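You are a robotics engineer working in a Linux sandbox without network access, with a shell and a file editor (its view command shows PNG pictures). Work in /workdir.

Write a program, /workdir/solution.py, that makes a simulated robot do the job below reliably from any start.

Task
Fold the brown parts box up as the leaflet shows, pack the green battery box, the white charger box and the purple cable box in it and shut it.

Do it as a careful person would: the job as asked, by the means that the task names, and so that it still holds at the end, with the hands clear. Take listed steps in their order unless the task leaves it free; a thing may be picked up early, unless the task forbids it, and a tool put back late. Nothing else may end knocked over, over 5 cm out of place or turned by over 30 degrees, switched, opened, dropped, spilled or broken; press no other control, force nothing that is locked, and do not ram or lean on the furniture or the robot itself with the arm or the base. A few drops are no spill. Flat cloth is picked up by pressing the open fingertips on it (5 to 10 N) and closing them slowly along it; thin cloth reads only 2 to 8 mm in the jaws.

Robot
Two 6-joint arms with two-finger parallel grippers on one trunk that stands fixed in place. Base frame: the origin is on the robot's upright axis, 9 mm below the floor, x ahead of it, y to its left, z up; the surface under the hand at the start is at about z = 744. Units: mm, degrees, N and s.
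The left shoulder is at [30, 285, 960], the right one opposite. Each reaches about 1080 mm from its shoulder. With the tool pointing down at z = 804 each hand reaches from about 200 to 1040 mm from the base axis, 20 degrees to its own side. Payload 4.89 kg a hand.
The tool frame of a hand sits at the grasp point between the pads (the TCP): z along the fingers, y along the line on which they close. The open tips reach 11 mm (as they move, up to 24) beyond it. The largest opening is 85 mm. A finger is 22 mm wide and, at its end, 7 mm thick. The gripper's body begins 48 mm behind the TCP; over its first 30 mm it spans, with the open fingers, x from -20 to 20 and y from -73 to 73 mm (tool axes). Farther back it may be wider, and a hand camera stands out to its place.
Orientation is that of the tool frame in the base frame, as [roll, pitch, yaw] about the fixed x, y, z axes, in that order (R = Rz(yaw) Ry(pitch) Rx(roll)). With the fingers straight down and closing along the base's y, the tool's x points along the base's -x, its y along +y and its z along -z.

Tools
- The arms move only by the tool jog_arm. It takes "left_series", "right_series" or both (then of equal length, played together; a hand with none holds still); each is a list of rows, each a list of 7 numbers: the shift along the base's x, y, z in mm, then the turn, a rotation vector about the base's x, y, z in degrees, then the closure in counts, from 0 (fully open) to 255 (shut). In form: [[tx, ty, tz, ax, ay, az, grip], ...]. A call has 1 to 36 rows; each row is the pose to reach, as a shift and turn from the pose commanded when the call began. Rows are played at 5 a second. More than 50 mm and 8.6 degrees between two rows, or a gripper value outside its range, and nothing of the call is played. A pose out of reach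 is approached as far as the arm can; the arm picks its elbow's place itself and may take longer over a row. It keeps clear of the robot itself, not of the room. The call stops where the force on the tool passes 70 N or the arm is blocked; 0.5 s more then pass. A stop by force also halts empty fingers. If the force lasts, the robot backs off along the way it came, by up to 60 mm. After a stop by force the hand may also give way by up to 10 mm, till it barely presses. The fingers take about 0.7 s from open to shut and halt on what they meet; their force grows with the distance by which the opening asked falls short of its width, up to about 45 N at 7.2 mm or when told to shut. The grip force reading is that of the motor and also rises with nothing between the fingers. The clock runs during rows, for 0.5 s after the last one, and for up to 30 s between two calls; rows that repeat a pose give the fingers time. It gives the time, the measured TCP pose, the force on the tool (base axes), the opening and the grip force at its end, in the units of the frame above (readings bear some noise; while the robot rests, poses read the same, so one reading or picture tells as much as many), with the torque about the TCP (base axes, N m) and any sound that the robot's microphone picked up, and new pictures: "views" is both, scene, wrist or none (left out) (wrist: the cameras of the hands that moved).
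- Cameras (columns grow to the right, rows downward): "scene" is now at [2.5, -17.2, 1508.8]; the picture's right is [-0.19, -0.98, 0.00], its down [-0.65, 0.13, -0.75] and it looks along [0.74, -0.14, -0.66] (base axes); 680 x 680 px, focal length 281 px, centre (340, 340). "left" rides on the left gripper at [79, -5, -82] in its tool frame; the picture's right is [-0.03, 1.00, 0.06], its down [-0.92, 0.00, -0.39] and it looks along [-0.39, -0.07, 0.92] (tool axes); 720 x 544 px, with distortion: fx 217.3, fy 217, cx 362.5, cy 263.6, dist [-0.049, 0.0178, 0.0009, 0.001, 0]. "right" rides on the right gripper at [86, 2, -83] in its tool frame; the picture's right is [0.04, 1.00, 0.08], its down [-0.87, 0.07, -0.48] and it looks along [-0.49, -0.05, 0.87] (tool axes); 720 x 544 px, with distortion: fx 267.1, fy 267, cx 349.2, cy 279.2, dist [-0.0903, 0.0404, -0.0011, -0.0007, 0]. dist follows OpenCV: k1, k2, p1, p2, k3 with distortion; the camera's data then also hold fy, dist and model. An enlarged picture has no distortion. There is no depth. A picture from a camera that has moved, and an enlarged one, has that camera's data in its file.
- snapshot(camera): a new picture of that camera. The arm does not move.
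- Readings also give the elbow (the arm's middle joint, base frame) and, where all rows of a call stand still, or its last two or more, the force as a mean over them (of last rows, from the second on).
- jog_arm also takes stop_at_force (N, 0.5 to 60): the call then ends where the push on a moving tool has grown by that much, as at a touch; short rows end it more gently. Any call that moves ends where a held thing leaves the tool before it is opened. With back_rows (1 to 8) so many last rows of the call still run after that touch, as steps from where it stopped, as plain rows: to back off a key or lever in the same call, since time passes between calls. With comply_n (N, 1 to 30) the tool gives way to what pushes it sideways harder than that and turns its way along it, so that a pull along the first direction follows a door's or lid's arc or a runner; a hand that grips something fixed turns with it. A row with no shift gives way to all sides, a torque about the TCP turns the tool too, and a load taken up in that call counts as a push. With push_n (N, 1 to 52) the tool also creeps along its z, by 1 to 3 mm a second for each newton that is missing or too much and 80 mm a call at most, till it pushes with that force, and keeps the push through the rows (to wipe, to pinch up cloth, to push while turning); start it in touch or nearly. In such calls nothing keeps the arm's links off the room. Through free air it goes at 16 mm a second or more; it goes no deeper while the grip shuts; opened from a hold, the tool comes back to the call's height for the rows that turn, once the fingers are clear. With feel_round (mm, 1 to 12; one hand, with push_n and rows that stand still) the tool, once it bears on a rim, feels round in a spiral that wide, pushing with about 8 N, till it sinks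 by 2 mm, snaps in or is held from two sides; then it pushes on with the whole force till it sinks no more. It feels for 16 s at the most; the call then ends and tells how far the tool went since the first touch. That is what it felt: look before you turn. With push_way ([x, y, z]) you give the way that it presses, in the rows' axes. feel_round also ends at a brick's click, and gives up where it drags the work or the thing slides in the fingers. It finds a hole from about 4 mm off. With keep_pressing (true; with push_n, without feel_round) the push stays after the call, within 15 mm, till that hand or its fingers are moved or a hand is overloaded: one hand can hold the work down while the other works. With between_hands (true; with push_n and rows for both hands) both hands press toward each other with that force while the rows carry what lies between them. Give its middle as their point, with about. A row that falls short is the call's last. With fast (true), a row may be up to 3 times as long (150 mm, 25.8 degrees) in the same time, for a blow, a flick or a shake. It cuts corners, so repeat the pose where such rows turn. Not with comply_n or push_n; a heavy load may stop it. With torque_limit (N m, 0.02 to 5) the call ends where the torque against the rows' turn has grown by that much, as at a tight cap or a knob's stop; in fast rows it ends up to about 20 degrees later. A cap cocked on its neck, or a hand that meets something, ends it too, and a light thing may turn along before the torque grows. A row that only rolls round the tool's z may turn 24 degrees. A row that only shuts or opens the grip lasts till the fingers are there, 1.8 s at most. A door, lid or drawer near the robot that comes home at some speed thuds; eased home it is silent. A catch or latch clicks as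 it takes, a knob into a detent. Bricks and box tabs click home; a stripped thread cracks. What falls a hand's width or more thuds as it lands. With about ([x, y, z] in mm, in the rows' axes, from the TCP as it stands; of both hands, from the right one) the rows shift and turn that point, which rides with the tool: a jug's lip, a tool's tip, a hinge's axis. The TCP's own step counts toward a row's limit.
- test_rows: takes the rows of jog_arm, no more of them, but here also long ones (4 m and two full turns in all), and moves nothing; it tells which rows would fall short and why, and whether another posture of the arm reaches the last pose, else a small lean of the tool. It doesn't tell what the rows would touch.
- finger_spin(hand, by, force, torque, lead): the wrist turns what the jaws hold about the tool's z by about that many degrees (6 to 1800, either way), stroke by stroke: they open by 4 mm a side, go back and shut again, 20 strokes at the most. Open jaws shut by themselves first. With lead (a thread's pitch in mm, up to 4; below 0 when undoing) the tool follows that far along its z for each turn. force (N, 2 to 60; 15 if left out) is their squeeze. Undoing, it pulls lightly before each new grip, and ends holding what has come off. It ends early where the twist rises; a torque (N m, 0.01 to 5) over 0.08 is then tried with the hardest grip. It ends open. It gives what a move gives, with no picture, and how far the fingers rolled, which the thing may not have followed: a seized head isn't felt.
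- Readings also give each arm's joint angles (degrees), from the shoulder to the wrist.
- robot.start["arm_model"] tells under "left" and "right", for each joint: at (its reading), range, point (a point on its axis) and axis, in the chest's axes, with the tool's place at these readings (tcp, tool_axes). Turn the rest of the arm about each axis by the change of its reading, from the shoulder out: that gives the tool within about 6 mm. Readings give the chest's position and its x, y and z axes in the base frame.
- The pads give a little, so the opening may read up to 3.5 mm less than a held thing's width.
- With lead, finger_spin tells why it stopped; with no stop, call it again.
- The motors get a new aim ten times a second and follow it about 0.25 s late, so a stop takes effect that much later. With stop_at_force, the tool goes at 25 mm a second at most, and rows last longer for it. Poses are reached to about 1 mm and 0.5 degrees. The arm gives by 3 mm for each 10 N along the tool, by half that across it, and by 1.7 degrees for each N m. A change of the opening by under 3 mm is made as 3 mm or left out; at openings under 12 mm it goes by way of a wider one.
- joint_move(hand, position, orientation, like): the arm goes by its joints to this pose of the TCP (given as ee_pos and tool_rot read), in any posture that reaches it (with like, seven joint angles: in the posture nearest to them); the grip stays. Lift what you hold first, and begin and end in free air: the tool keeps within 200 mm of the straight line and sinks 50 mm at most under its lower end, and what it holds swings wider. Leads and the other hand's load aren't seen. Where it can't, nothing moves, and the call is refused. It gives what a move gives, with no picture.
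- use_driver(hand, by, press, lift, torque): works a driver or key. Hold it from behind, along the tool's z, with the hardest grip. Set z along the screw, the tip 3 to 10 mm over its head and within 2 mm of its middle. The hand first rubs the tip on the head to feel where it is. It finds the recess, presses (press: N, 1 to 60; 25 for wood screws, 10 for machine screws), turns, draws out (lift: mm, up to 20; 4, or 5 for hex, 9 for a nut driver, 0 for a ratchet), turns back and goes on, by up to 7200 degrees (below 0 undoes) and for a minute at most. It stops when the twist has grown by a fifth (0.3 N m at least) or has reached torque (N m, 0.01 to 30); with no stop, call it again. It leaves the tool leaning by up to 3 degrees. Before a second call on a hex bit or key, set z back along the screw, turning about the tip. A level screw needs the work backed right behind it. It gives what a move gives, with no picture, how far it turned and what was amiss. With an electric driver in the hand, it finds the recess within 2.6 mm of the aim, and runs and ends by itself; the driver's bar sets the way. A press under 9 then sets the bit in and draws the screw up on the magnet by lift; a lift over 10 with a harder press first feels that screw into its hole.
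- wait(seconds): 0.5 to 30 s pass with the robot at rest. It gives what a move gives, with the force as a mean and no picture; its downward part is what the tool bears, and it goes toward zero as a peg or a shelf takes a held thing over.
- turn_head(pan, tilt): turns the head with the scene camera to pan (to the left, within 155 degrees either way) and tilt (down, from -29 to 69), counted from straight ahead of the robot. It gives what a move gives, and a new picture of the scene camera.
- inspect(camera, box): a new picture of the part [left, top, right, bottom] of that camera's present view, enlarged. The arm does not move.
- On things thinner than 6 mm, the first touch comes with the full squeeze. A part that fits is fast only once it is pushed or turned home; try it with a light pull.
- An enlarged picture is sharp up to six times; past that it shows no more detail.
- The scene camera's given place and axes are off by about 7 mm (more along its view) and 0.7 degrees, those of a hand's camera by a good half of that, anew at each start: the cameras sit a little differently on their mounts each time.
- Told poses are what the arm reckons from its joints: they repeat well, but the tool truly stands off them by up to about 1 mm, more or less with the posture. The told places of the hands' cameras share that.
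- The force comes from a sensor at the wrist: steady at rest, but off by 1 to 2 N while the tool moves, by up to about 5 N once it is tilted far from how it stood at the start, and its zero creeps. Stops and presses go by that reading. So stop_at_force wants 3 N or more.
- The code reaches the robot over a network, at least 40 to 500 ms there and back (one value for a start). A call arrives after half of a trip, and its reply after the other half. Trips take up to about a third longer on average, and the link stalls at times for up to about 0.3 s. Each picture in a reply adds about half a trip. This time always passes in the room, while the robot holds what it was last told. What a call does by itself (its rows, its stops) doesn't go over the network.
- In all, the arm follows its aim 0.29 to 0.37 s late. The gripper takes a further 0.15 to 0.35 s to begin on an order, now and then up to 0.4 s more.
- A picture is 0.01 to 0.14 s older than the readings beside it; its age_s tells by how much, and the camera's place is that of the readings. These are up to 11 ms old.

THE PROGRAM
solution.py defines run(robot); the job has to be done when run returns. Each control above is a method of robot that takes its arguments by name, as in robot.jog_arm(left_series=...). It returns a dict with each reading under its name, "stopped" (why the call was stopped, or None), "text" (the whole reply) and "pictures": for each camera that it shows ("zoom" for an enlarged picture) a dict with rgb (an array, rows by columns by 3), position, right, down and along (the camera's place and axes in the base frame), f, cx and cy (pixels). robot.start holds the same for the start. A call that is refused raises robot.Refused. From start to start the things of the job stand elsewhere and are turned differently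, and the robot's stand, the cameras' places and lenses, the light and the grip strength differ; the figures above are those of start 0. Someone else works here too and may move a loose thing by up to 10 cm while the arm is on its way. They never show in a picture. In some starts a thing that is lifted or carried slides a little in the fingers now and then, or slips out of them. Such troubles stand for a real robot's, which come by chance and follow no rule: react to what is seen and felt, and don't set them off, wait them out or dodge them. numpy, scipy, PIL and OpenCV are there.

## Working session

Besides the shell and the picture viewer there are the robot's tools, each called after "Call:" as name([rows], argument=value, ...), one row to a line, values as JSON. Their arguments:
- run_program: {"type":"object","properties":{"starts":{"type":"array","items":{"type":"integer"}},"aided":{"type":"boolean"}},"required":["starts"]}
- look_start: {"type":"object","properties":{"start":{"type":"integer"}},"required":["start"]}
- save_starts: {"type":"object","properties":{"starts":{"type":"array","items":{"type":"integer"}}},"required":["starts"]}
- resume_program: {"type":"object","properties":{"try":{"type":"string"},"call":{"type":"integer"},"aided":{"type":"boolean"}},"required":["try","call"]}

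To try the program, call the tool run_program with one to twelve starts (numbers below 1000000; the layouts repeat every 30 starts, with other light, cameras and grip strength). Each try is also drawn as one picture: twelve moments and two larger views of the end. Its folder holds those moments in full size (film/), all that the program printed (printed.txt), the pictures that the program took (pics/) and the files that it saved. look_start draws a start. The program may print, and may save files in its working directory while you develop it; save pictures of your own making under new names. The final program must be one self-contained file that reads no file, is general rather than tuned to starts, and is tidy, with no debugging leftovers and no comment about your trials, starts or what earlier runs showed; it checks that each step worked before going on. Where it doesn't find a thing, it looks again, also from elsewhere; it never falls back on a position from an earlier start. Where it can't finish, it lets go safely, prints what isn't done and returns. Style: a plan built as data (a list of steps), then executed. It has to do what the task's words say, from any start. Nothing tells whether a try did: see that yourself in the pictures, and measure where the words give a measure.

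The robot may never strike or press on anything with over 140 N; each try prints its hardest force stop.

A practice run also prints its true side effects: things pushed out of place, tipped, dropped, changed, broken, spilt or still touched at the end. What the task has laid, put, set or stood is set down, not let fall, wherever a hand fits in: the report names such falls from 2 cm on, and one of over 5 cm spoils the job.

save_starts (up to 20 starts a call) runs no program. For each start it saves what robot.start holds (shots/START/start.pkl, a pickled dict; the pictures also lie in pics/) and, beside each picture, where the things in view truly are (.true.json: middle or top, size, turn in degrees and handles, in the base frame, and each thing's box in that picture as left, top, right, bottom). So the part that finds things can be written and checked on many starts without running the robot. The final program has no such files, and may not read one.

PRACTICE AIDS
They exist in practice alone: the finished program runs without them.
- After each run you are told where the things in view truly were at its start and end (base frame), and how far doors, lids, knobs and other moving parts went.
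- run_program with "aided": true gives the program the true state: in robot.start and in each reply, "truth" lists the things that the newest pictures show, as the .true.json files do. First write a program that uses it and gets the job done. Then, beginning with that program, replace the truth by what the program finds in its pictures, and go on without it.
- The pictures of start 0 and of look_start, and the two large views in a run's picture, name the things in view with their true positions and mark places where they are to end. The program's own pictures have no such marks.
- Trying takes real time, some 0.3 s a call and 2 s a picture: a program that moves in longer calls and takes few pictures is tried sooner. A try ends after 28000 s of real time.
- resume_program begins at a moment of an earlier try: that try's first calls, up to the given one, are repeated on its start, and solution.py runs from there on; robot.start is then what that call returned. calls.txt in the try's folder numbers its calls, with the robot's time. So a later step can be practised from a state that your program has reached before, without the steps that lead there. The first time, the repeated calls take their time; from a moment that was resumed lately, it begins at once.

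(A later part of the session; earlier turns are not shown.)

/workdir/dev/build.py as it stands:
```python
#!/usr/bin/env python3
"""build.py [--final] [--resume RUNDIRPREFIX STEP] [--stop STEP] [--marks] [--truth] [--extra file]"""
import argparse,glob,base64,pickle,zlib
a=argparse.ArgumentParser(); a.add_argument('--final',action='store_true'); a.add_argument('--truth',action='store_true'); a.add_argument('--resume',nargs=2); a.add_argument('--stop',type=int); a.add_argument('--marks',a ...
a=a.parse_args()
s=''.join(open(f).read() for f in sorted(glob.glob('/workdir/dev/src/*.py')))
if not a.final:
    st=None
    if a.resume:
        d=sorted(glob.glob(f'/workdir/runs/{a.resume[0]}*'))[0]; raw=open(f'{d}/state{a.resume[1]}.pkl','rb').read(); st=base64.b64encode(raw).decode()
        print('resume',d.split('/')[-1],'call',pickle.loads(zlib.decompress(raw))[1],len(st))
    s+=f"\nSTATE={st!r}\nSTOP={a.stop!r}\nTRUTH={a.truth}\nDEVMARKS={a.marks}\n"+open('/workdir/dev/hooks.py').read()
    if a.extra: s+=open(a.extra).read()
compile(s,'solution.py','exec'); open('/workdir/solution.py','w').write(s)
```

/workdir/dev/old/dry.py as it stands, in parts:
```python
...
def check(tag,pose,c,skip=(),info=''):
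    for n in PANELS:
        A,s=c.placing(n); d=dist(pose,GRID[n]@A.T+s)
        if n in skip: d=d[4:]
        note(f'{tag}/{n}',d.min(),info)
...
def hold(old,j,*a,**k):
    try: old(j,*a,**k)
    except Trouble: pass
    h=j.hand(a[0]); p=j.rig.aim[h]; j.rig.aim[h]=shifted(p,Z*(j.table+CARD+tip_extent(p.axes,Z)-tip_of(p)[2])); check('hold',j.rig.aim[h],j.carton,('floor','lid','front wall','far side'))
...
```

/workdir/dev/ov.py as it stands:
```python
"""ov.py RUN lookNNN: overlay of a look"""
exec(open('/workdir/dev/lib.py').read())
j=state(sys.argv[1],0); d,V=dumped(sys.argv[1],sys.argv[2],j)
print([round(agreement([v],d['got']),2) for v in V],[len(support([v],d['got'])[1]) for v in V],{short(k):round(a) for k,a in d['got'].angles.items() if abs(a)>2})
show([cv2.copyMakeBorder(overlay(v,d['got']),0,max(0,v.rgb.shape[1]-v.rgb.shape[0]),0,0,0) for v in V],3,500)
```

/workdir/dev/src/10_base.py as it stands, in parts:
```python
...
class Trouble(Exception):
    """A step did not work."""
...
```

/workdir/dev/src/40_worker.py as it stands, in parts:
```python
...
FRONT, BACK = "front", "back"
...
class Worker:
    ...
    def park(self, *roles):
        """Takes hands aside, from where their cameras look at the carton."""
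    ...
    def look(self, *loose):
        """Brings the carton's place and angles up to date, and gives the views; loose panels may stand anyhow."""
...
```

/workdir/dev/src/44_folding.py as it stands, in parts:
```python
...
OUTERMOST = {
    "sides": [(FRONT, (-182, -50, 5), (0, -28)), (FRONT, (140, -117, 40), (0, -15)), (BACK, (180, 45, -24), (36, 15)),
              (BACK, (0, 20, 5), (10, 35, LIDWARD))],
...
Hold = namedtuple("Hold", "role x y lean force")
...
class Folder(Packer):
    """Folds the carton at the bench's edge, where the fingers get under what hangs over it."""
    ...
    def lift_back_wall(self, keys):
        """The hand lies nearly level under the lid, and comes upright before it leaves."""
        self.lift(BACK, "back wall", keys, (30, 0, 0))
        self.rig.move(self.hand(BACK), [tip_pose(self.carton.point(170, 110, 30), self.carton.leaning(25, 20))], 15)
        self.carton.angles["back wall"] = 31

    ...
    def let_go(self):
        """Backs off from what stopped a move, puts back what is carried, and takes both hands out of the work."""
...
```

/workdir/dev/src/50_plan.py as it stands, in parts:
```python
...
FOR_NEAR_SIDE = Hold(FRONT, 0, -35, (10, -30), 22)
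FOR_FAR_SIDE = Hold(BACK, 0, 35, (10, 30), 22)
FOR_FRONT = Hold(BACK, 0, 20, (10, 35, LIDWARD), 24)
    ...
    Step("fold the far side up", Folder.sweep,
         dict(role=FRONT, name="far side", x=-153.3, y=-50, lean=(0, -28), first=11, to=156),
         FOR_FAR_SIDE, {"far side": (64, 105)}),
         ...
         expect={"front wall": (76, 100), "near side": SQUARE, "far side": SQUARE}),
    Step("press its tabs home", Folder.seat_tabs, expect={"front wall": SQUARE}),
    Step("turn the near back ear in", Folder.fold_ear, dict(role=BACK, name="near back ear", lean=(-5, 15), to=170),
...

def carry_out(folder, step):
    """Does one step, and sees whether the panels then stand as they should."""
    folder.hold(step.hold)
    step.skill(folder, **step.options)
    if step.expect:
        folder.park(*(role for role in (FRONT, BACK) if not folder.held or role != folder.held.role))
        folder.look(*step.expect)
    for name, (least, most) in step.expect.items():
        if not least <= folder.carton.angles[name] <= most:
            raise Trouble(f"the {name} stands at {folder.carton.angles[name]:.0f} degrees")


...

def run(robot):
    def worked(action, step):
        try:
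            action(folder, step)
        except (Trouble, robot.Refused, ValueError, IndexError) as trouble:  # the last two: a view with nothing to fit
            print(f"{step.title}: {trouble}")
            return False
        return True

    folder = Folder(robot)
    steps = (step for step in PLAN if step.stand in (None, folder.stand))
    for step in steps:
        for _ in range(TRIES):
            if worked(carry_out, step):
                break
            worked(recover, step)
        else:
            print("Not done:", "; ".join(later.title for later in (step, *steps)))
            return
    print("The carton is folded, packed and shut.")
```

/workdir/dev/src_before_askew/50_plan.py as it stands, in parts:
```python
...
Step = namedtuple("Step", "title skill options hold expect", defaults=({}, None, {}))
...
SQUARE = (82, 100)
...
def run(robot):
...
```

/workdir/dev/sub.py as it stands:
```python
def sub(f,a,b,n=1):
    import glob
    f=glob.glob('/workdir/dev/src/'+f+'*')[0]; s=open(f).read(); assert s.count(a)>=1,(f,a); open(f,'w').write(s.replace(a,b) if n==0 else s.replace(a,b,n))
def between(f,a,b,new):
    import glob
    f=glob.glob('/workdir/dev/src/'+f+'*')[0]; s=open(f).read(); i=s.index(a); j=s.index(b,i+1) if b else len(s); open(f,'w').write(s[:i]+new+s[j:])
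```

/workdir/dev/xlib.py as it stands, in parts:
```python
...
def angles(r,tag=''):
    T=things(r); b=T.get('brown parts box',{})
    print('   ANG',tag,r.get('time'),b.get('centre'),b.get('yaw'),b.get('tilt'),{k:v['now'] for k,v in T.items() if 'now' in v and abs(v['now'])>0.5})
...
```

```bash
cd /workdir/dev && cat > /tmp/e.py <<'E'
exec(open('/workdir/dev/sub.py').read())
sub('50','y=-50, lean=(0, -28), first=11','y=-40, lean=(0, -24), first=11')
sub('50','FOR_FAR_SIDE = Hold(BACK, 0, 35,','FOR_FAR_SIDE = Hold(BACK, 0, 42,')
sub('44','(FRONT, (-182, -50, 5), (0, -28))','(FRONT, (-182, -40, 5), (0, -24))')
sub('50','Step("press its tabs home", Folder.seat_tabs, expect={"front wall": SQUARE}),','Step("press its tabs home till they click", Folder.seat_tabs),')
between('50','def carry_out(','def run(','''def check(folder, step):
    """Sees whether the panels stand as a step should leave them."""
    folder.park(*(role for role in (FRONT, BACK) if not folder.held or role != folder.held.role))
    folder.look(*step.expect)
    for name, (least, most) in step.expect.items():
        if not least <= folder.carton.angles[name] <= most:
            raise Trouble(f"the {name} stands at {folder.carton.angles[name]:.0f} degrees")


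def carry_out(folder, step):
    folder.hold(step.hold)
    step.skill(folder, **step.options)
    if step.expect:
        check(folder, step)


def recover(folder, step):
    """Lets go and looks at how things lie now."""
    folder.let_go()
    if folder.spot:
        check(folder, step)


''')
sub('50','''            if worked(carry_out, step):
                break
            worked(recover, step)
''','''            if worked(carry_out, step) or (worked(recover, step) and step.expect):
                break
''')
E
python3 /tmp/e.py; SKIP=pack,make_room,check_contents V=1 python3 dry.py 12 031_start58 031_start53 039_start132 032_start41 031_start46 039_start122 039_start130 | sed 's/ \[1\] [^[]*//; s/|[-0-9,]*//g'
```

```text
 031_start58  spot 624,60 g[3] B slack 6@26,260,300 [5] B slack 11@180,45,-24 [10] F slack 8@125,-170,94 [16] B slack 5@126,115,7 [19] B travel 11@159,225,1 [25] B room 11@0,306,81
 031_start53  spot 628,51 g[3] B slack 7@75,247,300 [10] F slack 12@125,-170,25 [16] B slack 10@88,97,29 [19] B travel 11@159,225,1
 039_start132  spot 638,79 [3] F slack 3@188,-63,300 [16] B slack 4@126,115,7 [19] B travel 11@159,225,1
 032_start41  spot 680,2 gp[3] B slack 8@-15,261,300 [19] B travel 11@159,225,1
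 031_start46  spot 641,-46 p[3] F slack 9@127,-73,300; F room 11@33,-109,76 [19] B travel 11@159,225,1
 039_start122  spot 683,208 p[3] B slack 7@-70,248,300 [19] B travel 11@159,225,1
 039_start130  spot 656,204 p[3] F slack 1@59,-123,300 [19] B travel 11@159,225,1
```

```bash
cd /workdir/dev && sed -i 's/self.lift(BACK, "back wall", keys, (30, 0, 0))/self.lift(BACK, "back wall", keys, (24, 0, 0))/' src/44_folding.py;  SKIP=pack,make_room,check_contents V=1 python3 dry.py 20 031_start58 031_start53 039_start132 039_start140 | grep -o '\[16\][^[]*'
```

```text
[16] B slack 9@116,112,142|40,45,129,239,125,15; B travel 18@116,112,-21 
[16] B slack 10@88,97,29|27,67,123,265,97,44; B travel 18@116,112,-21 
[16] B slack 9@121,115,7|43,62,120,240,126,30; B travel 18@116,112,-21 
[16] B travel 18@116,112,-21 
```

```bash
cd /workdir/dev && sed -n '/^\[117/,/^\[13 /p' ../runs/039_start86/log.txt | cut -c1-130; python3 ov.py 039_start86 look335
```

```text
[117 lift 252 t406] 
[118 choose_spot 254 t413] spot 596,355 -93 from 691,202 308 aside []
[119 make_room 260 t420] 
  look 277 a95 mv -1,20,11 fw=43
  look 292 a94 mv 0,3,4
[120 drag 307 t488] 
   STOP 322 stopped in row 3 (left hand): the held thing left the tool; the commanded pose i
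  look 335 a87 fw=50 wt=57 iw=47!103 ns=80 nfe=80 fs=80 ffe=80!93
roll the inner wall over the ears: the front wall stands at 49 degrees
  look 342 a86 iw=47!107
  look 346 a87 ffe=80!98
  look 369 a91 fw=90 wt=83 iw=96 ns=90 nfe=90 fs=89 ffe=90
[12 roll_front_wall 369 t599] 
   NOTE 375 heard click, click
  look 380 a90 wt=89 iw=90
[13 seat_tabs 380 t619] 
[np.float64(0.91), np.float64(0.78), np.float64(0.9)] [389, 356, 362] {'fw': 49, 'wt': 71, 'iw': 103, 'ns': 79, 'nfe': 84, 'fs': 82, 'ffe': 93}
```

View /workdir/dev/v.png

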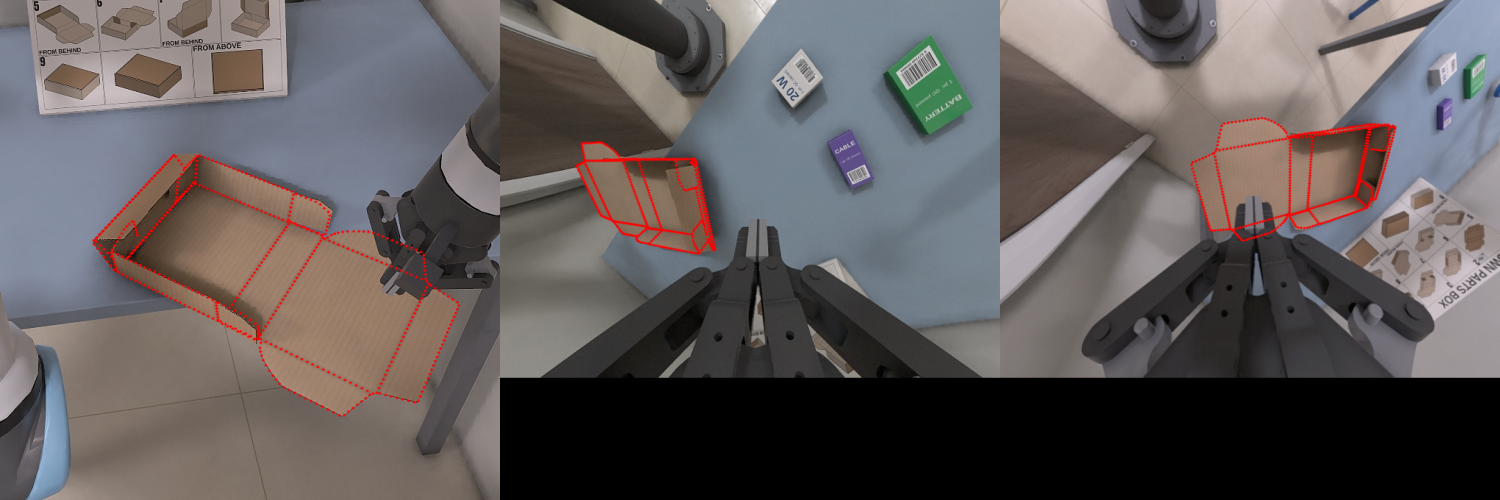

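```bash
cd /workdir/dev; python3 build.py --final; cp -r src src_v040; python3 -m pyflakes ../solution.py 2>&1 | head; awk 'length>120' ../solution.py | wc -l; SKIP=pack,make_room,check_contents V=1 python3 dry.py 3 039_start86 | sed 's/|[-0-9,]*//g'
```

```text
python3.13: No module named pyflakes
0

 039_start86 [1] B slack 2@226,220,300  spot 55,-97 gw [3] B slack 3@226,212,300  spot 55,-217 gw  spot 80,-37 w [119] hands 2@-91,184,124  spot 55,143 pw [129] hands -0@-179,245,48 [133] B slack 0@35,140,107
```

Call:
run_program(starts=[152,131,148,143,133,136,141,127,120,116])

```text
start 152: the program ran to its end; ended at 678 s after 374 calls; force stops 0; side effects: none; picture: runs/040_start152/film.png
truly, at the start (base frame, mm): brown parts box middle [820.0, 94.0, 744.0], turned 153.0 degrees; green battery box middle [1077.0, -461.0, 750.0], turned 130.0 degrees; brown parts box inside top [820.0, 93.0, 745.0], turned 153.0 degrees; white charger box middle [832.0, -312.0, 755.0], turned 4.0 degrees; purple cable box middle [915.0, 362.0, 752.0], turned 51.0 degrees; alcohol spray bottle middle [878.0, -532.0, 846.0], turned 162.0 degrees; brown parts box right back ear middle [660.0, 57.0, 744.0], turned to 0.0 degrees (shut 90.0, open 0.0); brown parts box right side middle [707.0, 151.0, 744.0], turned to 0.0 degrees (shut 90.0, open 0.0); brown parts box lid flap middle [682.0, -179.0, 744.0], turned to 0.0 degrees (shut 90.0, open 0.0); brown parts box right lid wing middle [620.0, -42.0, 744.0], turned to 0.0 degrees (shut 90.0, open 0.0); brown parts box right front ear middle [755.0, 246.0, 744.0], turned to -0.0 degrees (shut 90.0, open 0.0); brown parts box left lid wing middle [830.0, -148.0, 744.0], turned to 0.0 degrees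 (shut 90.0, open 0.0); brown parts box lid middle [727.0, -92.0, 744.0], turned to -0.0 degrees (shut 90.0, open 0.0); brown parts box back wall middle [773.0, -1.0, 744.0], turned to -0.0 degrees (shut 90.0, open 0.0)
truly, at the end (base frame, mm): brown parts box middle [750.0, 246.0, 744.0], turned -173.0 degrees; green battery box middle [1077.0, -461.0, 750.0], turned 130.0 degrees; brown parts box inside top [750.0, 244.0, 745.0], turned -173.0 degrees; white charger box middle [820.0, -96.0, 755.0], turned 4.0 degrees; purple cable box middle [938.0, 360.0, 752.0], turned 94.0 degrees; brown parts box right lid wing middle [677.0, 51.0, 827.0], turned to 90.3 degrees (shut 90.0, open 0.0); brown parts box lid flap middle [783.0, -13.0, 866.0], turned to 50.9 degrees (shut 90.0, open 0.0); brown parts box lid middle [774.0, 56.0, 807.0], turned to -0.7 degrees (shut 90.0, open 0.0); brown parts box wall top middle [740.0, 323.0, 796.0], turned to 90.5 degrees (shut 90.0, open 0.0); brown parts box front wall middle [740.0, 325.0, 770.0], turned to 89.5 degrees (shut 90.0, open 0.0); brown parts box inner wall middle [741.0, 320.0, 770.0], turned to 88.7 degrees (shut 90.0, open 0.0); brown parts box right back ear middle [687.0, 160.0, 769.0], turned to 90.6 degrees (shut 90.0, open 0.0); brown parts box right side middle [650.0, 233.0, 770.0], turned to 90.2 degrees (shut 90.0, open 0.0); brown parts box left lid wing middle [869.0, 75.0, 827.0], turned to 93.6 degrees (shut 90.0, open 0.0); brown parts box back wall middle [763.0, 144.0, 757.0], turned to 30.2 degrees (shut 90.0, open 0.0); brown parts box left back ear middle [833.0, 177.0, 770.0], turned to 87.6 degrees (shut 90.0, open 0.0)
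truly, parts that move: brown parts box right back ear turns from 90 (shut) to 0 (open) degrees: 0 at the start, -21.3 to 172 on the way, 90.6 at the end; brown parts box right side turns from 90 (shut) to 0 (open) degrees: 0 at the start, 0 to 147.7 on the way, 90.2 at the end; brown parts box lid flap turns from 90 (shut) to 0 (open) degrees: 0 at the start, 0 to 100.2 on the way, 50.9 at the end; brown parts box right lid wing turns from 90 (shut) to 0 (open) degrees: 0 at the start, 0 to 166 on the way, 90.3 at the end; brown parts box right front ear turns from 90 (shut) to 0 (open) degrees: -0 at the start, -21.4 to 140.2 on the way, 89.6 at the end; brown parts box left lid wing turns from 90 (shut) to 0 (open) degrees: 0 at the start, 0 to 170.9 on the way, 93.6 at the end; brown parts box lid turns from 90 (shut) to 0 (open) degrees: -0 at the start, -1.9 to 0.1 on the way, -0.7 at the end; brown parts box back wall turns from 90 (shut) to 0 (open) degrees: -0 at the start, -0.1 to 90.5 on the way, 30.2 at the end
pack the green battery box: no hand gets at the green battery box
pack the green battery box: no hand gets at the green battery box
pack the green battery box: no hand gets at the green battery box
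Not done: pack the green battery box; pack the white charger box; pack the purple cable box; see that all three lie in the carton; shut the lid with its wings and flap inside

start 131: the program ran to its end; ended at 638 s after 387 calls; force stops 0; side effects: none; picture: runs/040_start131/film.png
truly, at the start (base frame, mm): brown parts box middle [802.0, -36.0, 734.0], turned 160.0 degrees; green battery box middle [863.0, -420.0, 741.0], turned -141.0 degrees; brown parts box inside top [801.0, -37.0, 735.0], turned 160.0 degrees; white charger box middle [1088.0, -295.0, 744.0], turned 147.0 degrees; purple cable box middle [830.0, 254.0, 743.0], turned 48.0 degrees; brown parts box right lid wing middle [620.0, -196.0, 734.0], turned to 0.0 degrees (shut 90.0, open 0.0); brown parts box lid flap middle [700.0, -324.0, 734.0], turned to 0.0 degrees (shut 90.0, open 0.0); brown parts box right front ear middle [718.0, 106.0, 734.0], turned to -0.0 degrees (shut 90.0, open 0.0); brown parts box lid middle [732.0, -232.0, 734.0], turned to -0.0 degrees (shut 90.0, open 0.0); alcohol spray bottle middle [782.0, 468.0, 837.0], turned 9.0 degrees; brown parts box right back ear middle [647.0, -93.0, 734.0], turned to 0.0 degrees (shut 90.0, open 0.0); brown parts box right side middle [682.0, 6.0, 734.0], turned to 0.0 degrees (shut 90.0, open 0.0); brown parts box inner wall middle [856.0, 116.0, 734.0], turned to -0.0 degrees (shut 90.0, open 0.0); brown parts box wall top middle [847.0, 90.0, 734.0], turned to -0.0 degrees (shut 90.0, open 0.0); brown parts box back wall middle [767.0, -136.0, 734.0], turned to -0.0 degrees (shut 90.0, open 0.0); brown parts box front wall middle [837.0, 63.0, 734.0], turned to -0.0 degrees (shut 90.0, open 0.0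)
truly, at the end (base frame, mm): brown parts box wall top middle [734.0, 158.0, 786.0], turned to 90.2 degrees (shut 90.0, open 0.0); brown parts box front wall middle [734.0, 161.0, 760.0], turned to 89.5 degrees (shut 90.0, open 0.0); brown parts box inner wall middle [735.0, 155.0, 760.0], turned to 89.0 degrees (shut 90.0, open 0.0); brown parts box lid flap middle [735.0, 152.0, 760.0], turned to 86.0 degrees (shut 90.0, open 0.0); brown parts box right side middle [645.0, 67.0, 760.0], turned to 89.8 degrees (shut 90.0, open 0.0); brown parts box right lid wing middle [649.0, 65.0, 763.0], turned to 89.6 degrees (shut 90.0, open 0.0); brown parts box lid middle [746.0, 76.0, 784.0], turned to 93.9 degrees (shut 90.0, open 0.0); alcohol spray bottle middle [782.0, 468.0, 837.0], turned 9.0 degrees; brown parts box back wall middle [757.0, 2.0, 760.0], turned to 87.8 degrees (shut 90.0, open 0.0); brown parts box left side middle [846.0, 96.0, 760.0], turned to 89.4 degrees (shut 90.0, open 0.0)
truly, parts that move: brown parts box right lid wing turns from 90 (shut) to 0 (open) degrees: 0 at the start, 0 to 168.2 on the way, 89.6 at the end; brown parts box lid flap turns from 90 (shut) to 0 (open) degrees: 0 at the start, 0 to 98.3 on the way, 86 at the end; brown parts box right front ear turns from 90 (shut) to 0 (open) degrees: -0 at the start, -18.9 to 142.7 on the way, 89.6 at the end; brown parts box lid turns from 90 (shut) to 0 (open) degrees: -0 at the start, -2 to 93.9 on the way, 93.9 at the end; brown parts box right back ear turns from 90 (shut) to 0 (open) degrees: 0 at the start, -18.9 to 170.1 on the way, 89.5 at the end; brown parts box right side turns from 90 (shut) to 0 (open) degrees: 0 at the start, 0 to 146.6 on the way, 89.8 at the end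; brown parts box inner wall turns from 90 (shut) to 0 (open) degrees: -0 at the start, -0 to 96.1 on the way, 89 at the end; brown parts box wall top turns from 90 (shut) to 0 (open) degrees: -0 at the start, -0 to 114.7 on the way, 90.2 at the end
The carton is folded, packed and shut.

start 148: the program ran to its end; ended at 165 s after 111 calls; force stops 0; side effects: none; picture: runs/040_start148/film.png
truly, at the start (base frame, mm): brown parts box middle [758.0, 49.0, 731.0], turned 179.0 degrees; green battery box middle [787.0, 334.0, 739.0], turned 11.0 degrees; brown parts box inside top [758.0, 48.0, 732.0], turned 179.0 degrees; white charger box middle [681.0, -449.0, 741.0], turned 109.0 degrees; purple cable box middle [773.0, -392.0, 739.0], turned -149.0 degrees; brown parts box right front ear middle [634.0, 159.0, 731.0], turned to -0.0 degrees (shut 90.0, open 0.0); brown parts box right side middle [631.0, 52.0, 731.0], turned to 0.0 degrees (shut 90.0, open 0.0); brown parts box lid flap middle [751.0, -257.0, 731.0], turned to 0.0 degrees (shut 90.0, open 0.0); brown parts box right lid wing middle [635.0, -159.0, 731.0], turned to 0.0 degrees (shut 90.0, open 0.0); brown parts box inner wall middle [762.0, 211.0, 731.0], turned to -0.0 degrees (shut 90.0, open 0.0); brown parts box wall top middle [762.0, 183.0, 731.0], turned to -0.0 degrees (shut 90.0, open 0.0); brown parts box front wall middle [761.0, 155.0, 731.0], turned to -0.0 degrees (shut 90.0, open 0.0); brown parts box right back ear middle [629.0, -53.0, 731.0], turned to 0.0 degrees (shut 90.0, open 0.0); brown parts box lid middle [753.0, -159.0, 731.0], turned to 0.0 degrees (shut 90.0, open 0.0)
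truly, at the end (base frame, mm): brown parts box middle [758.0, 49.0, 731.0], turned 179.0 degrees; green battery box middle [787.0, 334.0, 739.0], turned 11.0 degrees; brown parts box inside top [758.0, 48.0, 732.0], turned 179.0 degrees; white charger box middle [681.0, -449.0, 741.0], turned 109.0 degrees; purple cable box middle [773.0, -392.0, 739.0], turned -149.0 degrees; brown parts box right lid wing middle [635.0, -159.0, 731.0], turned to 0.0 degrees (shut 90.0, open 0.0); brown parts box right back ear middle [629.0, -53.0, 731.0], turned to 0.0 degrees (shut 90.0, open 0.0); brown parts box right front ear middle [634.0, 159.0, 731.0], turned to 0.0 degrees (shut 90.0, open 0.0); brown parts box lid flap middle [751.0, -256.0, 731.0], turned to 0.0 degrees (shut 90.0, open 0.0); brown parts box lid middle [753.0, -159.0, 731.0], turned to -0.0 degrees (shut 90.0, open 0.0); brown parts box back wall middle [756.0, -57.0, 731.0], turned to 0.0 degrees (shut 90.0, open 0.0); brown parts box inner wall middle [762.0, 211.0, 731.0], turned to -0.0 degrees (shut 90.0, open 0.0); brown parts box right side middle [631.0, 52.0, 731.0], turned to 0.0 degrees (shut 90.0, open 0.0); brown parts box wall top middle [762.0, 183.0, 731.0], turned to -0.0 degrees (shut 90.0, open 0.0); brown parts box front wall middle [761.0, 155.0, 731.0], turned to 0.0 degrees (shut 90.0, open 0.0); brown parts box left lid wing middle [871.0, -165.0, 731.0], turned to 0.0 degrees (shut 90.0, open 0.0)
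truly, parts that move: brown parts box right front ear turns from 90 (shut) to 0 (open) degrees: -0 at the start, -0 to -0 on the way, 0 at the end; brown parts box right side turns from 90 (shut) to 0 (open) degrees: 0 at the start, 0 to 0 on the way, 0 at the end; brown parts box lid flap turns from 90 (shut) to 0 (open) degrees: 0 at the start, 0 to 0 on the way, 0 at the end; brown parts box right lid wing turns from 90 (shut) to 0 (open) degrees: 0 at the start, 0 to 0 on the way, 0 at the end; brown parts box inner wall turns from 90 (shut) to 0 (open) degrees: -0 at the start, -0 to -0 on the way, -0 at the end; brown parts box wall top turns from 90 (shut) to 0 (open) degrees: -0 at the start, -0 to -0 on the way, -0 at the end; brown parts box front wall turns from 90 (shut) to 0 (open) degrees: -0 at the start, -0 to -0 on the way, 0 at the end; brown parts box right back ear turns from 90 (shut) to 0 (open) degrees: 0 at the start, 0 to 0 on the way, 0 at the end
clear the way to the bench's edge: the green battery box is not in sight
clear the way to the bench's edge: the green battery box is not in sight
clear the way to the bench's edge: the green battery box is not in sight
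Not done: clear the way to the bench's edge; slide the blank there; clear the room round it; break the far side's crease; fold the near side up; fold the far side up; turn the near front ear in; turn the far front ear in; break the inner wall's creases; fold the front wall up; roll the inner wall over the ears; press its tabs home till they click; turn the near back ear in; turn the far back ear in; fold the back wall up; fold the far wing; fold the flap; fold the near wing; stand the carton on the bench; pack the green battery box; pack the white charger box; pack the purple cable box; see that all three lie in the carton; shut the lid with its wings and flap inside

start 143: the program ran to its end; ended at 648 s after 391 calls; force stops 0; side effects: none; picture: runs/040_start143/film.png
truly, at the start (base frame, mm): brown parts box middle [756.0, 81.0, 738.0], turned -164.0 degrees; green battery box middle [854.0, 302.0, 746.0], turned 80.0 degrees; brown parts box inside top [756.0, 80.0, 739.0], turned -164.0 degrees; white charger box middle [994.0, -261.0, 750.0], turned 65.0 degrees; purple cable box middle [880.0, -343.0, 746.0], turned 71.0 degrees; brown parts box inner wall middle [710.0, 237.0, 738.0], turned to -0.0 degrees (shut 90.0, open 0.0); brown parts box wall top middle [718.0, 210.0, 738.0], turned to -0.0 degrees (shut 90.0, open 0.0); brown parts box front wall middle [726.0, 183.0, 738.0], turned to -0.0 degrees (shut 90.0, open 0.0); brown parts box right front ear middle [604.0, 147.0, 738.0], turned to -0.0 degrees (shut 90.0, open 0.0); brown parts box left front ear middle [847.0, 219.0, 738.0], turned to -0.0 degrees (shut 90.0, open 0.0); brown parts box right side middle [634.0, 45.0, 738.0], turned to 0.0 degrees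 (shut 90.0, open 0.0); brown parts box right lid wing middle [703.0, -155.0, 738.0], turned to 0.0 degrees (shut 90.0, open 0.0); brown parts box left side middle [878.0, 117.0, 738.0], turned to 0.0 degrees (shut 90.0, open 0.0); brown parts box right back ear middle [664.0, -55.0, 738.0], turned to 0.0 degrees (shut 90.0, open 0.0); brown parts box back wall middle [786.0, -20.0, 738.0], turned to -0.0 degrees (shut 90.0, open 0.0); brown parts box left back ear middle [907.0, 16.0, 738.0], turned to 0.0 degrees (shut 90.0, open 0.0)
truly, at the end (base frame, mm): brown parts box wall top middle [677.0, 177.0, 790.0], turned to 89.1 degrees (shut 90.0, open 0.0); brown parts box front wall middle [677.0, 179.0, 764.0], turned to 89.5 degrees (shut 90.0, open 0.0); brown parts box inner wall middle [678.0, 174.0, 765.0], turned to 90.1 degrees (shut 90.0, open 0.0); brown parts box lid flap middle [679.0, 171.0, 765.0], turned to 86.6 degrees (shut 90.0, open 0.0); brown parts box right lid wing middle [599.0, 78.0, 768.0], turned to 90.1 degrees (shut 90.0, open 0.0); brown parts box right side middle [595.0, 80.0, 764.0], turned to 89.4 degrees (shut 90.0, open 0.0); brown parts box right back ear middle [638.0, 10.0, 764.0], turned to 89.5 degrees (shut 90.0, open 0.0); brown parts box lid middle [695.0, 96.0, 789.0], turned to 93.3 degrees (shut 90.0, open 0.0); brown parts box back wall middle [711.0, 22.0, 764.0], turned to 87.7 degrees (shut 90.0, open 0.0); brown parts box left side middle [793.0, 122.0, 764.0], turned to 89.4 degrees (shut 90.0, open 0.0)
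truly, parts that move: brown parts box inner wall turns from 90 (shut) to 0 (open) degrees: -0 at the start, -0 to 104 on the way, 90.1 at the end; brown parts box wall top turns from 90 (shut) to 0 (open) degrees: -0 at the start, -0 to 111.6 on the way, 89.1 at the end; brown parts box front wall turns from 90 (shut) to 0 (open) degrees: -0 at the start, -0 to 93.9 on the way, 89.5 at the end; brown parts box right front ear turns from 90 (shut) to 0 (open) degrees: -0 at the start, -20.5 to 139.1 on the way, 89.6 at the end; brown parts box left front ear turns from 90 (shut) to 0 (open) degrees: -0 at the start, -27.8 to 135.9 on the way, 89.6 at the end; brown parts box right side turns from 90 (shut) to 0 (open) degrees: 0 at the start, 0 to 147.3 on the way, 89.4 at the end; brown parts box right lid wing turns from 90 (shut) to 0 (open) degrees: 0 at the start, 0 to 167.5 on the way, 90.1 at the end; brown parts box left side turns from 90 (shut) to 0 (open) degrees: 0 at the start, 0 to 150.7 on the way, 89.4 at the end
The carton is folded, packed and shut.

start 133: the program ran to its end; ended at 688 s after 388 calls; force stops 0; side effects: none; picture: runs/040_start133/film.png
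truly, at the start (base frame, mm): brown parts box middle [822.0, -135.0, 734.0], turned 21.0 degrees; green battery box middle [809.0, -558.0, 742.0], turned 58.0 degrees; brown parts box inside top [821.0, -134.0, 735.0], turned 21.0 degrees; white charger box middle [852.0, -407.0, 744.0], turned 133.0 degrees; purple cable box middle [827.0, 275.0, 742.0], turned 94.0 degrees; brown parts box left lid wing middle [635.0, 20.0, 734.0], turned to 0.0 degrees (shut 90.0, open 0.0); brown parts box lid flap middle [711.0, 150.0, 734.0], turned to 0.0 degrees (shut 90.0, open 0.0); brown parts box lid middle [747.0, 59.0, 734.0], turned to 0.0 degrees (shut 90.0, open 0.0); brown parts box left back ear middle [665.0, -83.0, 734.0], turned to 0.0 degrees (shut 90.0, open 0.0); brown parts box left front ear middle [742.0, -280.0, 734.0], turned to -0.0 degrees (shut 90.0, open 0.0); brown parts box back wall middle [783.0, -36.0, 734.0], turned to -0.0 degrees (shut 90.0, open 0.0); brown parts box left side middle [703.0, -181.0, 734.0], turned to 0.0 degrees (shut 90.0, open 0.0); brown parts box right lid wing middle [855.0, 105.0, 734.0], turned to 0.0 degrees (shut 90.0, open 0.0); brown parts box inner wall middle [880.0, -286.0, 734.0], turned to -0.0 degrees (shut 90.0, open 0.0); brown parts box wall top middle [870.0, -260.0, 734.0], turned to -0.0 degrees (shut 90.0, open 0.0); brown parts box front wall middle [860.0, -233.0, 734.0], turned to -0.0 degrees (shut 90.0, open 0.0)
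truly, at the end (base frame, mm): brown parts box wall top middle [723.0, -182.0, 786.0], turned to 89.1 degrees (shut 90.0, open 0.0); brown parts box front wall middle [723.0, -184.0, 760.0], turned to 89.5 degrees (shut 90.0, open 0.0); brown parts box inner wall middle [724.0, -179.0, 761.0], turned to 90.1 degrees (shut 90.0, open 0.0); brown parts box lid flap middle [724.0, -176.0, 762.0], turned to 86.8 degrees (shut 90.0, open 0.0); brown parts box left lid wing middle [641.0, -86.0, 765.0], turned to 89.2 degrees (shut 90.0, open 0.0); brown parts box left side middle [637.0, -88.0, 760.0], turned to 89.3 degrees (shut 90.0, open 0.0); brown parts box lid middle [738.0, -100.0, 785.0], turned to 93.0 degrees (shut 90.0, open 0.0); brown parts box back wall middle [751.0, -26.0, 760.0], turned to 87.7 degrees (shut 90.0, open 0.0); brown parts box right side middle [837.0, -124.0, 760.0], turned to 89.3 degrees (shut 90.0, open 0.0)
truly, parts that move: brown parts box left lid wing turns from 90 (shut) to 0 (open) degrees: 0 at the start, 0 to 163.8 on the way, 89.2 at the end; brown parts box lid flap turns from 90 (shut) to 0 (open) degrees: 0 at the start, 0 to 99.7 on the way, 86.8 at the end; brown parts box lid turns from 90 (shut) to 0 (open) degrees: 0 at the start, -2.1 to 93 on the way, 93 at the end; brown parts box left back ear turns from 90 (shut) to 0 (open) degrees: 0 at the start, -15 to 172 on the way, 89.5 at the end; brown parts box left front ear turns from 90 (shut) to 0 (open) degrees: -0 at the start, -15 to 140.5 on the way, 89.6 at the end; brown parts box back wall turns from 90 (shut) to 0 (open) degrees: -0 at the start, -0.1 to 90.5 on the way, 87.7 at the end; brown parts box left side turns from 90 (shut) to 0 (open) degrees: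 0 at the start, 0 to 145.3 on the way, 89.3 at the end; brown parts box right lid wing turns from 90 (shut) to 0 (open) degrees: 0 at the start, 0 to 169.4 on the way, 92.3 at the end
The carton is folded, packed and shut.

start 136: the program ran to its end; ended at 734 s after 399 calls; force stops 0; side effects: none; picture: runs/040_start136/film.png
truly, at the start (base frame, mm): brown parts box middle [841.0, -156.0, 736.0], turned 27.0 degrees; green battery box middle [726.0, -439.0, 743.0], turned 100.0 degrees; brown parts box inside top [841.0, -155.0, 737.0], turned 27.0 degrees; white charger box middle [921.0, -406.0, 747.0], turned -17.0 degrees; purple cable box middle [805.0, 208.0, 744.0], turned 156.0 degrees; brown parts box left lid wing middle [639.0, -22.0, 736.0], turned to 0.0 degrees (shut 90.0, open 0.0); brown parts box lid flap middle [701.0, 116.0, 736.0], turned to 0.0 degrees (shut 90.0, open 0.0); alcohol spray bottle middle [718.0, -637.0, 839.0], turned 160.0 degrees; brown parts box lid middle [746.0, 29.0, 736.0], turned to 0.0 degrees (shut 90.0, open 0.0); brown parts box left back ear middle [681.0, -121.0, 736.0], turned to 0.0 degrees (shut 90.0, open 0.0); brown parts box back wall middle [793.0, -62.0, 736.0], turned to -0.0 degrees (shut 90.0, open 0.0); brown parts box left front ear middle [778.0, -309.0, 736.0], turned to -0.0 degrees (shut 90.0, open 0.0); brown parts box left side middle [728.0, -214.0, 736.0], turned to 0.0 degrees (shut 90.0, open 0.0); brown parts box right lid wing middle [849.0, 86.0, 736.0], turned to 0.0 degrees (shut 90.0, open 0.0)
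truly, at the end (base frame, mm): brown parts box wall top middle [703.0, -183.0, 788.0], turned to 88.7 degrees (shut 90.0, open 0.0); brown parts box front wall middle [703.0, -185.0, 762.0], turned to 89.5 degrees (shut 90.0, open 0.0); brown parts box inner wall middle [703.0, -180.0, 762.0], turned to 90.5 degrees (shut 90.0, open 0.0); brown parts box lid flap middle [704.0, -176.0, 763.0], turned to 86.5 degrees (shut 90.0, open 0.0); brown parts box left lid wing middle [614.0, -94.0, 766.0], turned to 89.5 degrees (shut 90.0, open 0.0); brown parts box left side middle [610.0, -96.0, 762.0], turned to 89.4 degrees (shut 90.0, open 0.0); brown parts box lid middle [711.0, -100.0, 786.0], turned to 93.4 degrees (shut 90.0, open 0.0); brown parts box back wall middle [718.0, -25.0, 762.0], turned to 87.8 degrees (shut 90.0, open 0.0); alcohol spray bottle middle [718.0, -637.0, 839.0], turned 160.0 degrees; brown parts box right side middle [811.0, -116.0, 762.0], turned to 89.4 degrees (shut 90.0, open 0.0)
truly, parts that move: brown parts box left lid wing turns from 90 (shut) to 0 (open) degrees: 0 at the start, 0 to 169.8 on the way, 89.5 at the end; brown parts box lid flap turns from 90 (shut) to 0 (open) degrees: 0 at the start, 0 to 100 on the way, 86.5 at the end; brown parts box lid turns from 90 (shut) to 0 (open) degrees: 0 at the start, -2 to 93.4 on the way, 93.4 at the end; brown parts box left back ear turns from 90 (shut) to 0 (open) degrees: 0 at the start, -20.3 to 171 on the way, 89.6 at the end; brown parts box back wall turns from 90 (shut) to 0 (open) degrees: -0 at the start, -0.3 to 90.5 on the way, 87.8 at the end; brown parts box left front ear turns from 90 (shut) to 0 (open) degrees: -0 at the start, -20.4 to 140.5 on the way, 89.6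 at the end; brown parts box left side turns from 90 (shut) to 0 (open) degrees: 0 at the start, 0 to 147.3 on the way, 89.4 at the end; brown parts box right lid wing turns from 90 (shut) to 0 (open) degrees: 0 at the start, 0 to 170.5 on the way, 90.9 at the end
The carton is folded, packed and shut.

start 141: the program ran to its end; ended at 801 s after 486 calls; force stops 0; side effects: none; picture: runs/040_start141/film.png
truly, at the start (base frame, mm): brown parts box middle [796.0, -224.0, 741.0], turned -5.0 degrees; green battery box middle [790.0, 266.0, 749.0], turned -118.0 degrees; brown parts box inside top [796.0, -223.0, 742.0], turned -5.0 degrees; white charger box middle [941.0, -529.0, 753.0], turned -139.0 degrees; purple cable box middle [795.0, -537.0, 749.0], turned -16.0 degrees; alcohol spray bottle middle [689.0, -696.0, 844.0], turned -160.0 degrees; brown parts box left front ear middle [659.0, -318.0, 741.0], turned to -0.0 degrees (shut 90.0, open 0.0); brown parts box inner wall middle [780.0, -385.0, 741.0], turned to -0.0 degrees (shut 90.0, open 0.0); brown parts box wall top middle [783.0, -358.0, 741.0], turned to -0.0 degrees (shut 90.0, open 0.0); brown parts box left lid wing middle [698.0, -3.0, 741.0], turned to 0.0 degrees (shut 90.0, open 0.0); brown parts box front wall middle [786.0, -329.0, 741.0], turned to -0.0 degrees (shut 90.0, open 0.0); brown parts box lid flap middle [824.0, 80.0, 741.0], turned to 0.0 degrees (shut 90.0, open 0.0); brown parts box left back ear middle [679.0, -108.0, 741.0], turned to 0.0 degrees (shut 90.0, open 0.0); brown parts box left side middle [669.0, -212.0, 741.0], turned to 0.0 degrees (shut 90.0, open 0.0); brown parts box lid middle [815.0, -17.0, 741.0], turned to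 0.0 degrees (shut 90.0, open 0.0); brown parts box right front ear middle [912.0, -342.0, 741.0], turned to -0.0 degrees (shut 90.0, open 0.0)
truly, at the end (base frame, mm): brown parts box wall top middle [727.0, -201.0, 793.0], turned to 89.1 degrees (shut 90.0, open 0.0); brown parts box front wall middle [727.0, -204.0, 767.0], turned to 89.5 degrees (shut 90.0, open 0.0); brown parts box inner wall middle [728.0, -199.0, 768.0], turned to 90.1 degrees (shut 90.0, open 0.0); brown parts box lid flap middle [728.0, -195.0, 766.0], turned to 86.0 degrees (shut 90.0, open 0.0); brown parts box left side middle [639.0, -109.0, 767.0], turned to 89.4 degrees (shut 90.0, open 0.0); brown parts box left lid wing middle [644.0, -107.0, 770.0], turned to 90.1 degrees (shut 90.0, open 0.0); brown parts box left back ear middle [679.0, -37.0, 767.0], turned to 89.6 degrees (shut 90.0, open 0.0); brown parts box lid middle [740.0, -119.0, 791.0], turned to 93.9 degrees (shut 90.0, open 0.0); brown parts box back wall middle [752.0, -45.0, 767.0], turned to 87.8 degrees (shut 90.0, open 0.0); brown parts box right side middle [840.0, -141.0, 767.0], turned to 89.4 degrees (shut 90.0, open 0.0); alcohol spray bottle middle [689.0, -696.0, 844.0], turned -160.0 degrees
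truly, parts that move: brown parts box left front ear turns from 90 (shut) to 0 (open) degrees: -0 at the start, -21.1 to 140 on the way, 89.6 at the end; brown parts box inner wall turns from 90 (shut) to 0 (open) degrees: -0 at the start, -0 to 106.3 on the way, 90.1 at the end; brown parts box wall top turns from 90 (shut) to 0 (open) degrees: -0 at the start, -0 to 114.8 on the way, 89.1 at the end; brown parts box left lid wing turns from 90 (shut) to 0 (open) degrees: 0 at the start, 0 to 166.7 on the way, 90.1 at the end; brown parts box front wall turns from 90 (shut) to 0 (open) degrees: -0 at the start, -0 to 95.6 on the way, 89.5 at the end; brown parts box lid flap turns from 90 (shut) to 0 (open) degrees: 0 at the start, 0 to 100 on the way, 86 at the end; brown parts box left back ear turns from 90 (shut) to 0 (open) degrees: 0 at the start, -21.1 to 172 on the way, 89.6 at the end; brown parts box left side turns from 90 (shut) to 0 (open) degrees: 0 at the start, 0 to 147.5 on the way, 89.4 at the end
The carton is folded, packed and shut.

start 127: the program ran to its end; ended at 656 s after 386 calls; force stops 0; side effects: none; picture: runs/040_start127/film.png
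truly, at the start (base frame, mm): brown parts box middle [778.0, -72.0, 744.0], turned 171.0 degrees; green battery box middle [812.0, -423.0, 753.0], turned 112.0 degrees; brown parts box inside top [778.0, -73.0, 745.0], turned 171.0 degrees; white charger box middle [975.0, -323.0, 754.0], turned 15.0 degrees; purple cable box middle [914.0, 242.0, 752.0], turned -160.0 degrees; brown parts box lid flap middle [730.0, -373.0, 744.0], turned to -0.0 degrees (shut 90.0, open 0.0); brown parts box lid middle [745.0, -277.0, 744.0], turned to 0.0 degrees (shut 90.0, open 0.0); brown parts box right lid wing middle [628.0, -261.0, 744.0], turned to 0.0 degrees (shut 90.0, open 0.0); brown parts box right front ear middle [670.0, 54.0, 744.0], turned to -0.0 degrees (shut 90.0, open 0.0); brown parts box left lid wing middle [861.0, -299.0, 744.0], turned to 0.0 degrees (shut 90.0, open 0.0); brown parts box inner wall middle [804.0, 88.0, 744.0], turned to -0.0 degrees (shut 90.0, open 0.0); brown parts box wall top middle [800.0, 61.0, 744.0], turned to -0.0 degrees (shut 90.0, open 0.0); brown parts box right side middle [653.0, -51.0, 744.0], turned to -0.0 degrees (shut 90.0, open 0.0); brown parts box front wall middle [795.0, 33.0, 744.0], turned to -0.0 degrees (shut 90.0, open 0.0); brown parts box back wall middle [761.0, -176.0, 744.0], turned to 0.0 degrees (shut 90.0, open 0.0); brown parts box right back ear middle [636.0, -155.0, 744.0], turned to 0.0 degrees (shut 90.0, open 0.0)
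truly, at the end (base frame, mm): brown parts box wall top middle [716.0, 220.0, 796.0], turned to 88.8 degrees (shut 90.0, open 0.0); brown parts box front wall middle [716.0, 222.0, 770.0], turned to 89.5 degrees (shut 90.0, open 0.0); brown parts box inner wall middle [717.0, 217.0, 771.0], turned to 90.4 degrees (shut 90.0, open 0.0); brown parts box lid flap middle [718.0, 214.0, 771.0], turned to 86.3 degrees (shut 90.0, open 0.0); brown parts box right side middle [632.0, 125.0, 770.0], turned to 89.4 degrees (shut 90.0, open 0.0); brown parts box right lid wing middle [636.0, 123.0, 774.0], turned to 89.6 degrees (shut 90.0, open 0.0); brown parts box lid middle [732.0, 138.0, 794.0], turned to 93.5 degrees (shut 90.0, open 0.0); brown parts box right back ear middle [674.0, 54.0, 770.0], turned to 89.5 degrees (shut 90.0, open 0.0); brown parts box back wall middle [746.0, 65.0, 770.0], turned to 87.8 degrees (shut 90.0, open 0.0); brown parts box left side middle [831.0, 163.0, 770.0], turned to 89.4 degrees (shut 90.0, open 0.0)
truly, parts that move: brown parts box lid flap turns from 90 (shut) to 0 (open) degrees: -0 at the start, -0 to 98.6 on the way, 86.3 at the end; brown parts box lid turns from 90 (shut) to 0 (open) degrees: 0 at the start, -1.9 to 93.5 on the way, 93.5 at the end; brown parts box right lid wing turns from 90 (shut) to 0 (open) degrees: 0 at the start, 0 to 172 on the way, 89.6 at the end; brown parts box right front ear turns from 90 (shut) to 0 (open) degrees: -0 at the start, -18.2 to 141 on the way, 89.6 at the end; brown parts box left lid wing turns from 90 (shut) to 0 (open) degrees: 0 at the start, 0 to 172 on the way, 93.5 at the end; brown parts box inner wall turns from 90 (shut) to 0 (open) degrees: -0 at the start, -0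 to 102.5 on the way, 90.4 at the end; brown parts box wall top turns from 90 (shut) to 0 (open) degrees: -0 at the start, -0 to 114 on the way, 88.8 at the end; brown parts box right side turns from 90 (shut) to 0 (open) degrees: -0 at the start, -0 to 146.4 on the way, 89.4 at the end
The carton is folded, packed and shut.

start 120: the program ran to its end; ended at 784 s after 422 calls; force stops 0; side effects: none; picture: runs/040_start120/film.png
truly, at the start (base frame, mm): brown parts box middle [780.0, -42.0, 745.0], turned -168.0 degrees; green battery box middle [773.0, -472.0, 753.0], turned 139.0 degrees; brown parts box inside top [780.0, -43.0, 746.0], turned -168.0 degrees; white charger box middle [879.0, 243.0, 756.0], turned -28.0 degrees; purple cable box middle [957.0, -369.0, 754.0], turned 86.0 degrees; brown parts box inner wall middle [746.0, 116.0, 745.0], turned to -0.0 degrees (shut 90.0, open 0.0); brown parts box right front ear middle [633.0, 36.0, 745.0], turned to -0.0 degrees (shut 90.0, open 0.0); brown parts box wall top middle [752.0, 89.0, 745.0], turned to -0.0 degrees (shut 90.0, open 0.0); brown parts box front wall middle [758.0, 61.0, 745.0], turned to -0.0 degrees (shut 90.0, open 0.0); brown parts box right lid wing middle [708.0, -274.0, 745.0], turned to 0.0 degrees (shut 90.0, open 0.0); brown parts box right side middle [655.0, -69.0, 745.0], turned to 0.0 degrees (shut 90.0, open 0.0); brown parts box left front ear middle [881.0, 88.0, 745.0], turned to -0.0 degrees (shut 90.0, open 0.0); brown parts box right back ear middle [678.0, -171.0, 745.0], turned to 0.0 degrees (shut 90.0, open 0.0); brown parts box lid flap middle [843.0, -341.0, 745.0], turned to 0.0 degrees (shut 90.0, open 0.0); brown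 parts box lid middle [823.0, -245.0, 745.0], turned to 0.0 degrees (shut 90.0, open 0.0); brown parts box left side middle [904.0, -16.0, 745.0], turned to 0.0 degrees (shut 90.0, open 0.0)
truly, at the end (base frame, mm): brown parts box wall top middle [729.0, 181.0, 797.0], turned to 89.2 degrees (shut 90.0, open 0.0); brown parts box front wall middle [729.0, 183.0, 771.0], turned to 89.5 degrees (shut 90.0, open 0.0); brown parts box inner wall middle [730.0, 178.0, 772.0], turned to 90.0 degrees (shut 90.0, open 0.0); brown parts box lid flap middle [730.0, 175.0, 772.0], turned to 86.6 degrees (shut 90.0, open 0.0); brown parts box right lid wing middle [642.0, 90.0, 775.0], turned to 89.6 degrees (shut 90.0, open 0.0); brown parts box right side middle [638.0, 92.0, 771.0], turned to 89.4 degrees (shut 90.0, open 0.0); brown parts box right back ear middle [674.0, 18.0, 771.0], turned to 89.5 degrees (shut 90.0, open 0.0); brown parts box lid middle [739.0, 98.0, 796.0], turned to 93.3 degrees (shut 90.0, open 0.0); brown parts box back wall middle [748.0, 24.0, 771.0], turned to 87.8 degrees (shut 90.0, open 0.0); brown parts box left side middle [839.0, 116.0, 771.0], turned to 89.4 degrees (shut 90.0, open 0.0)
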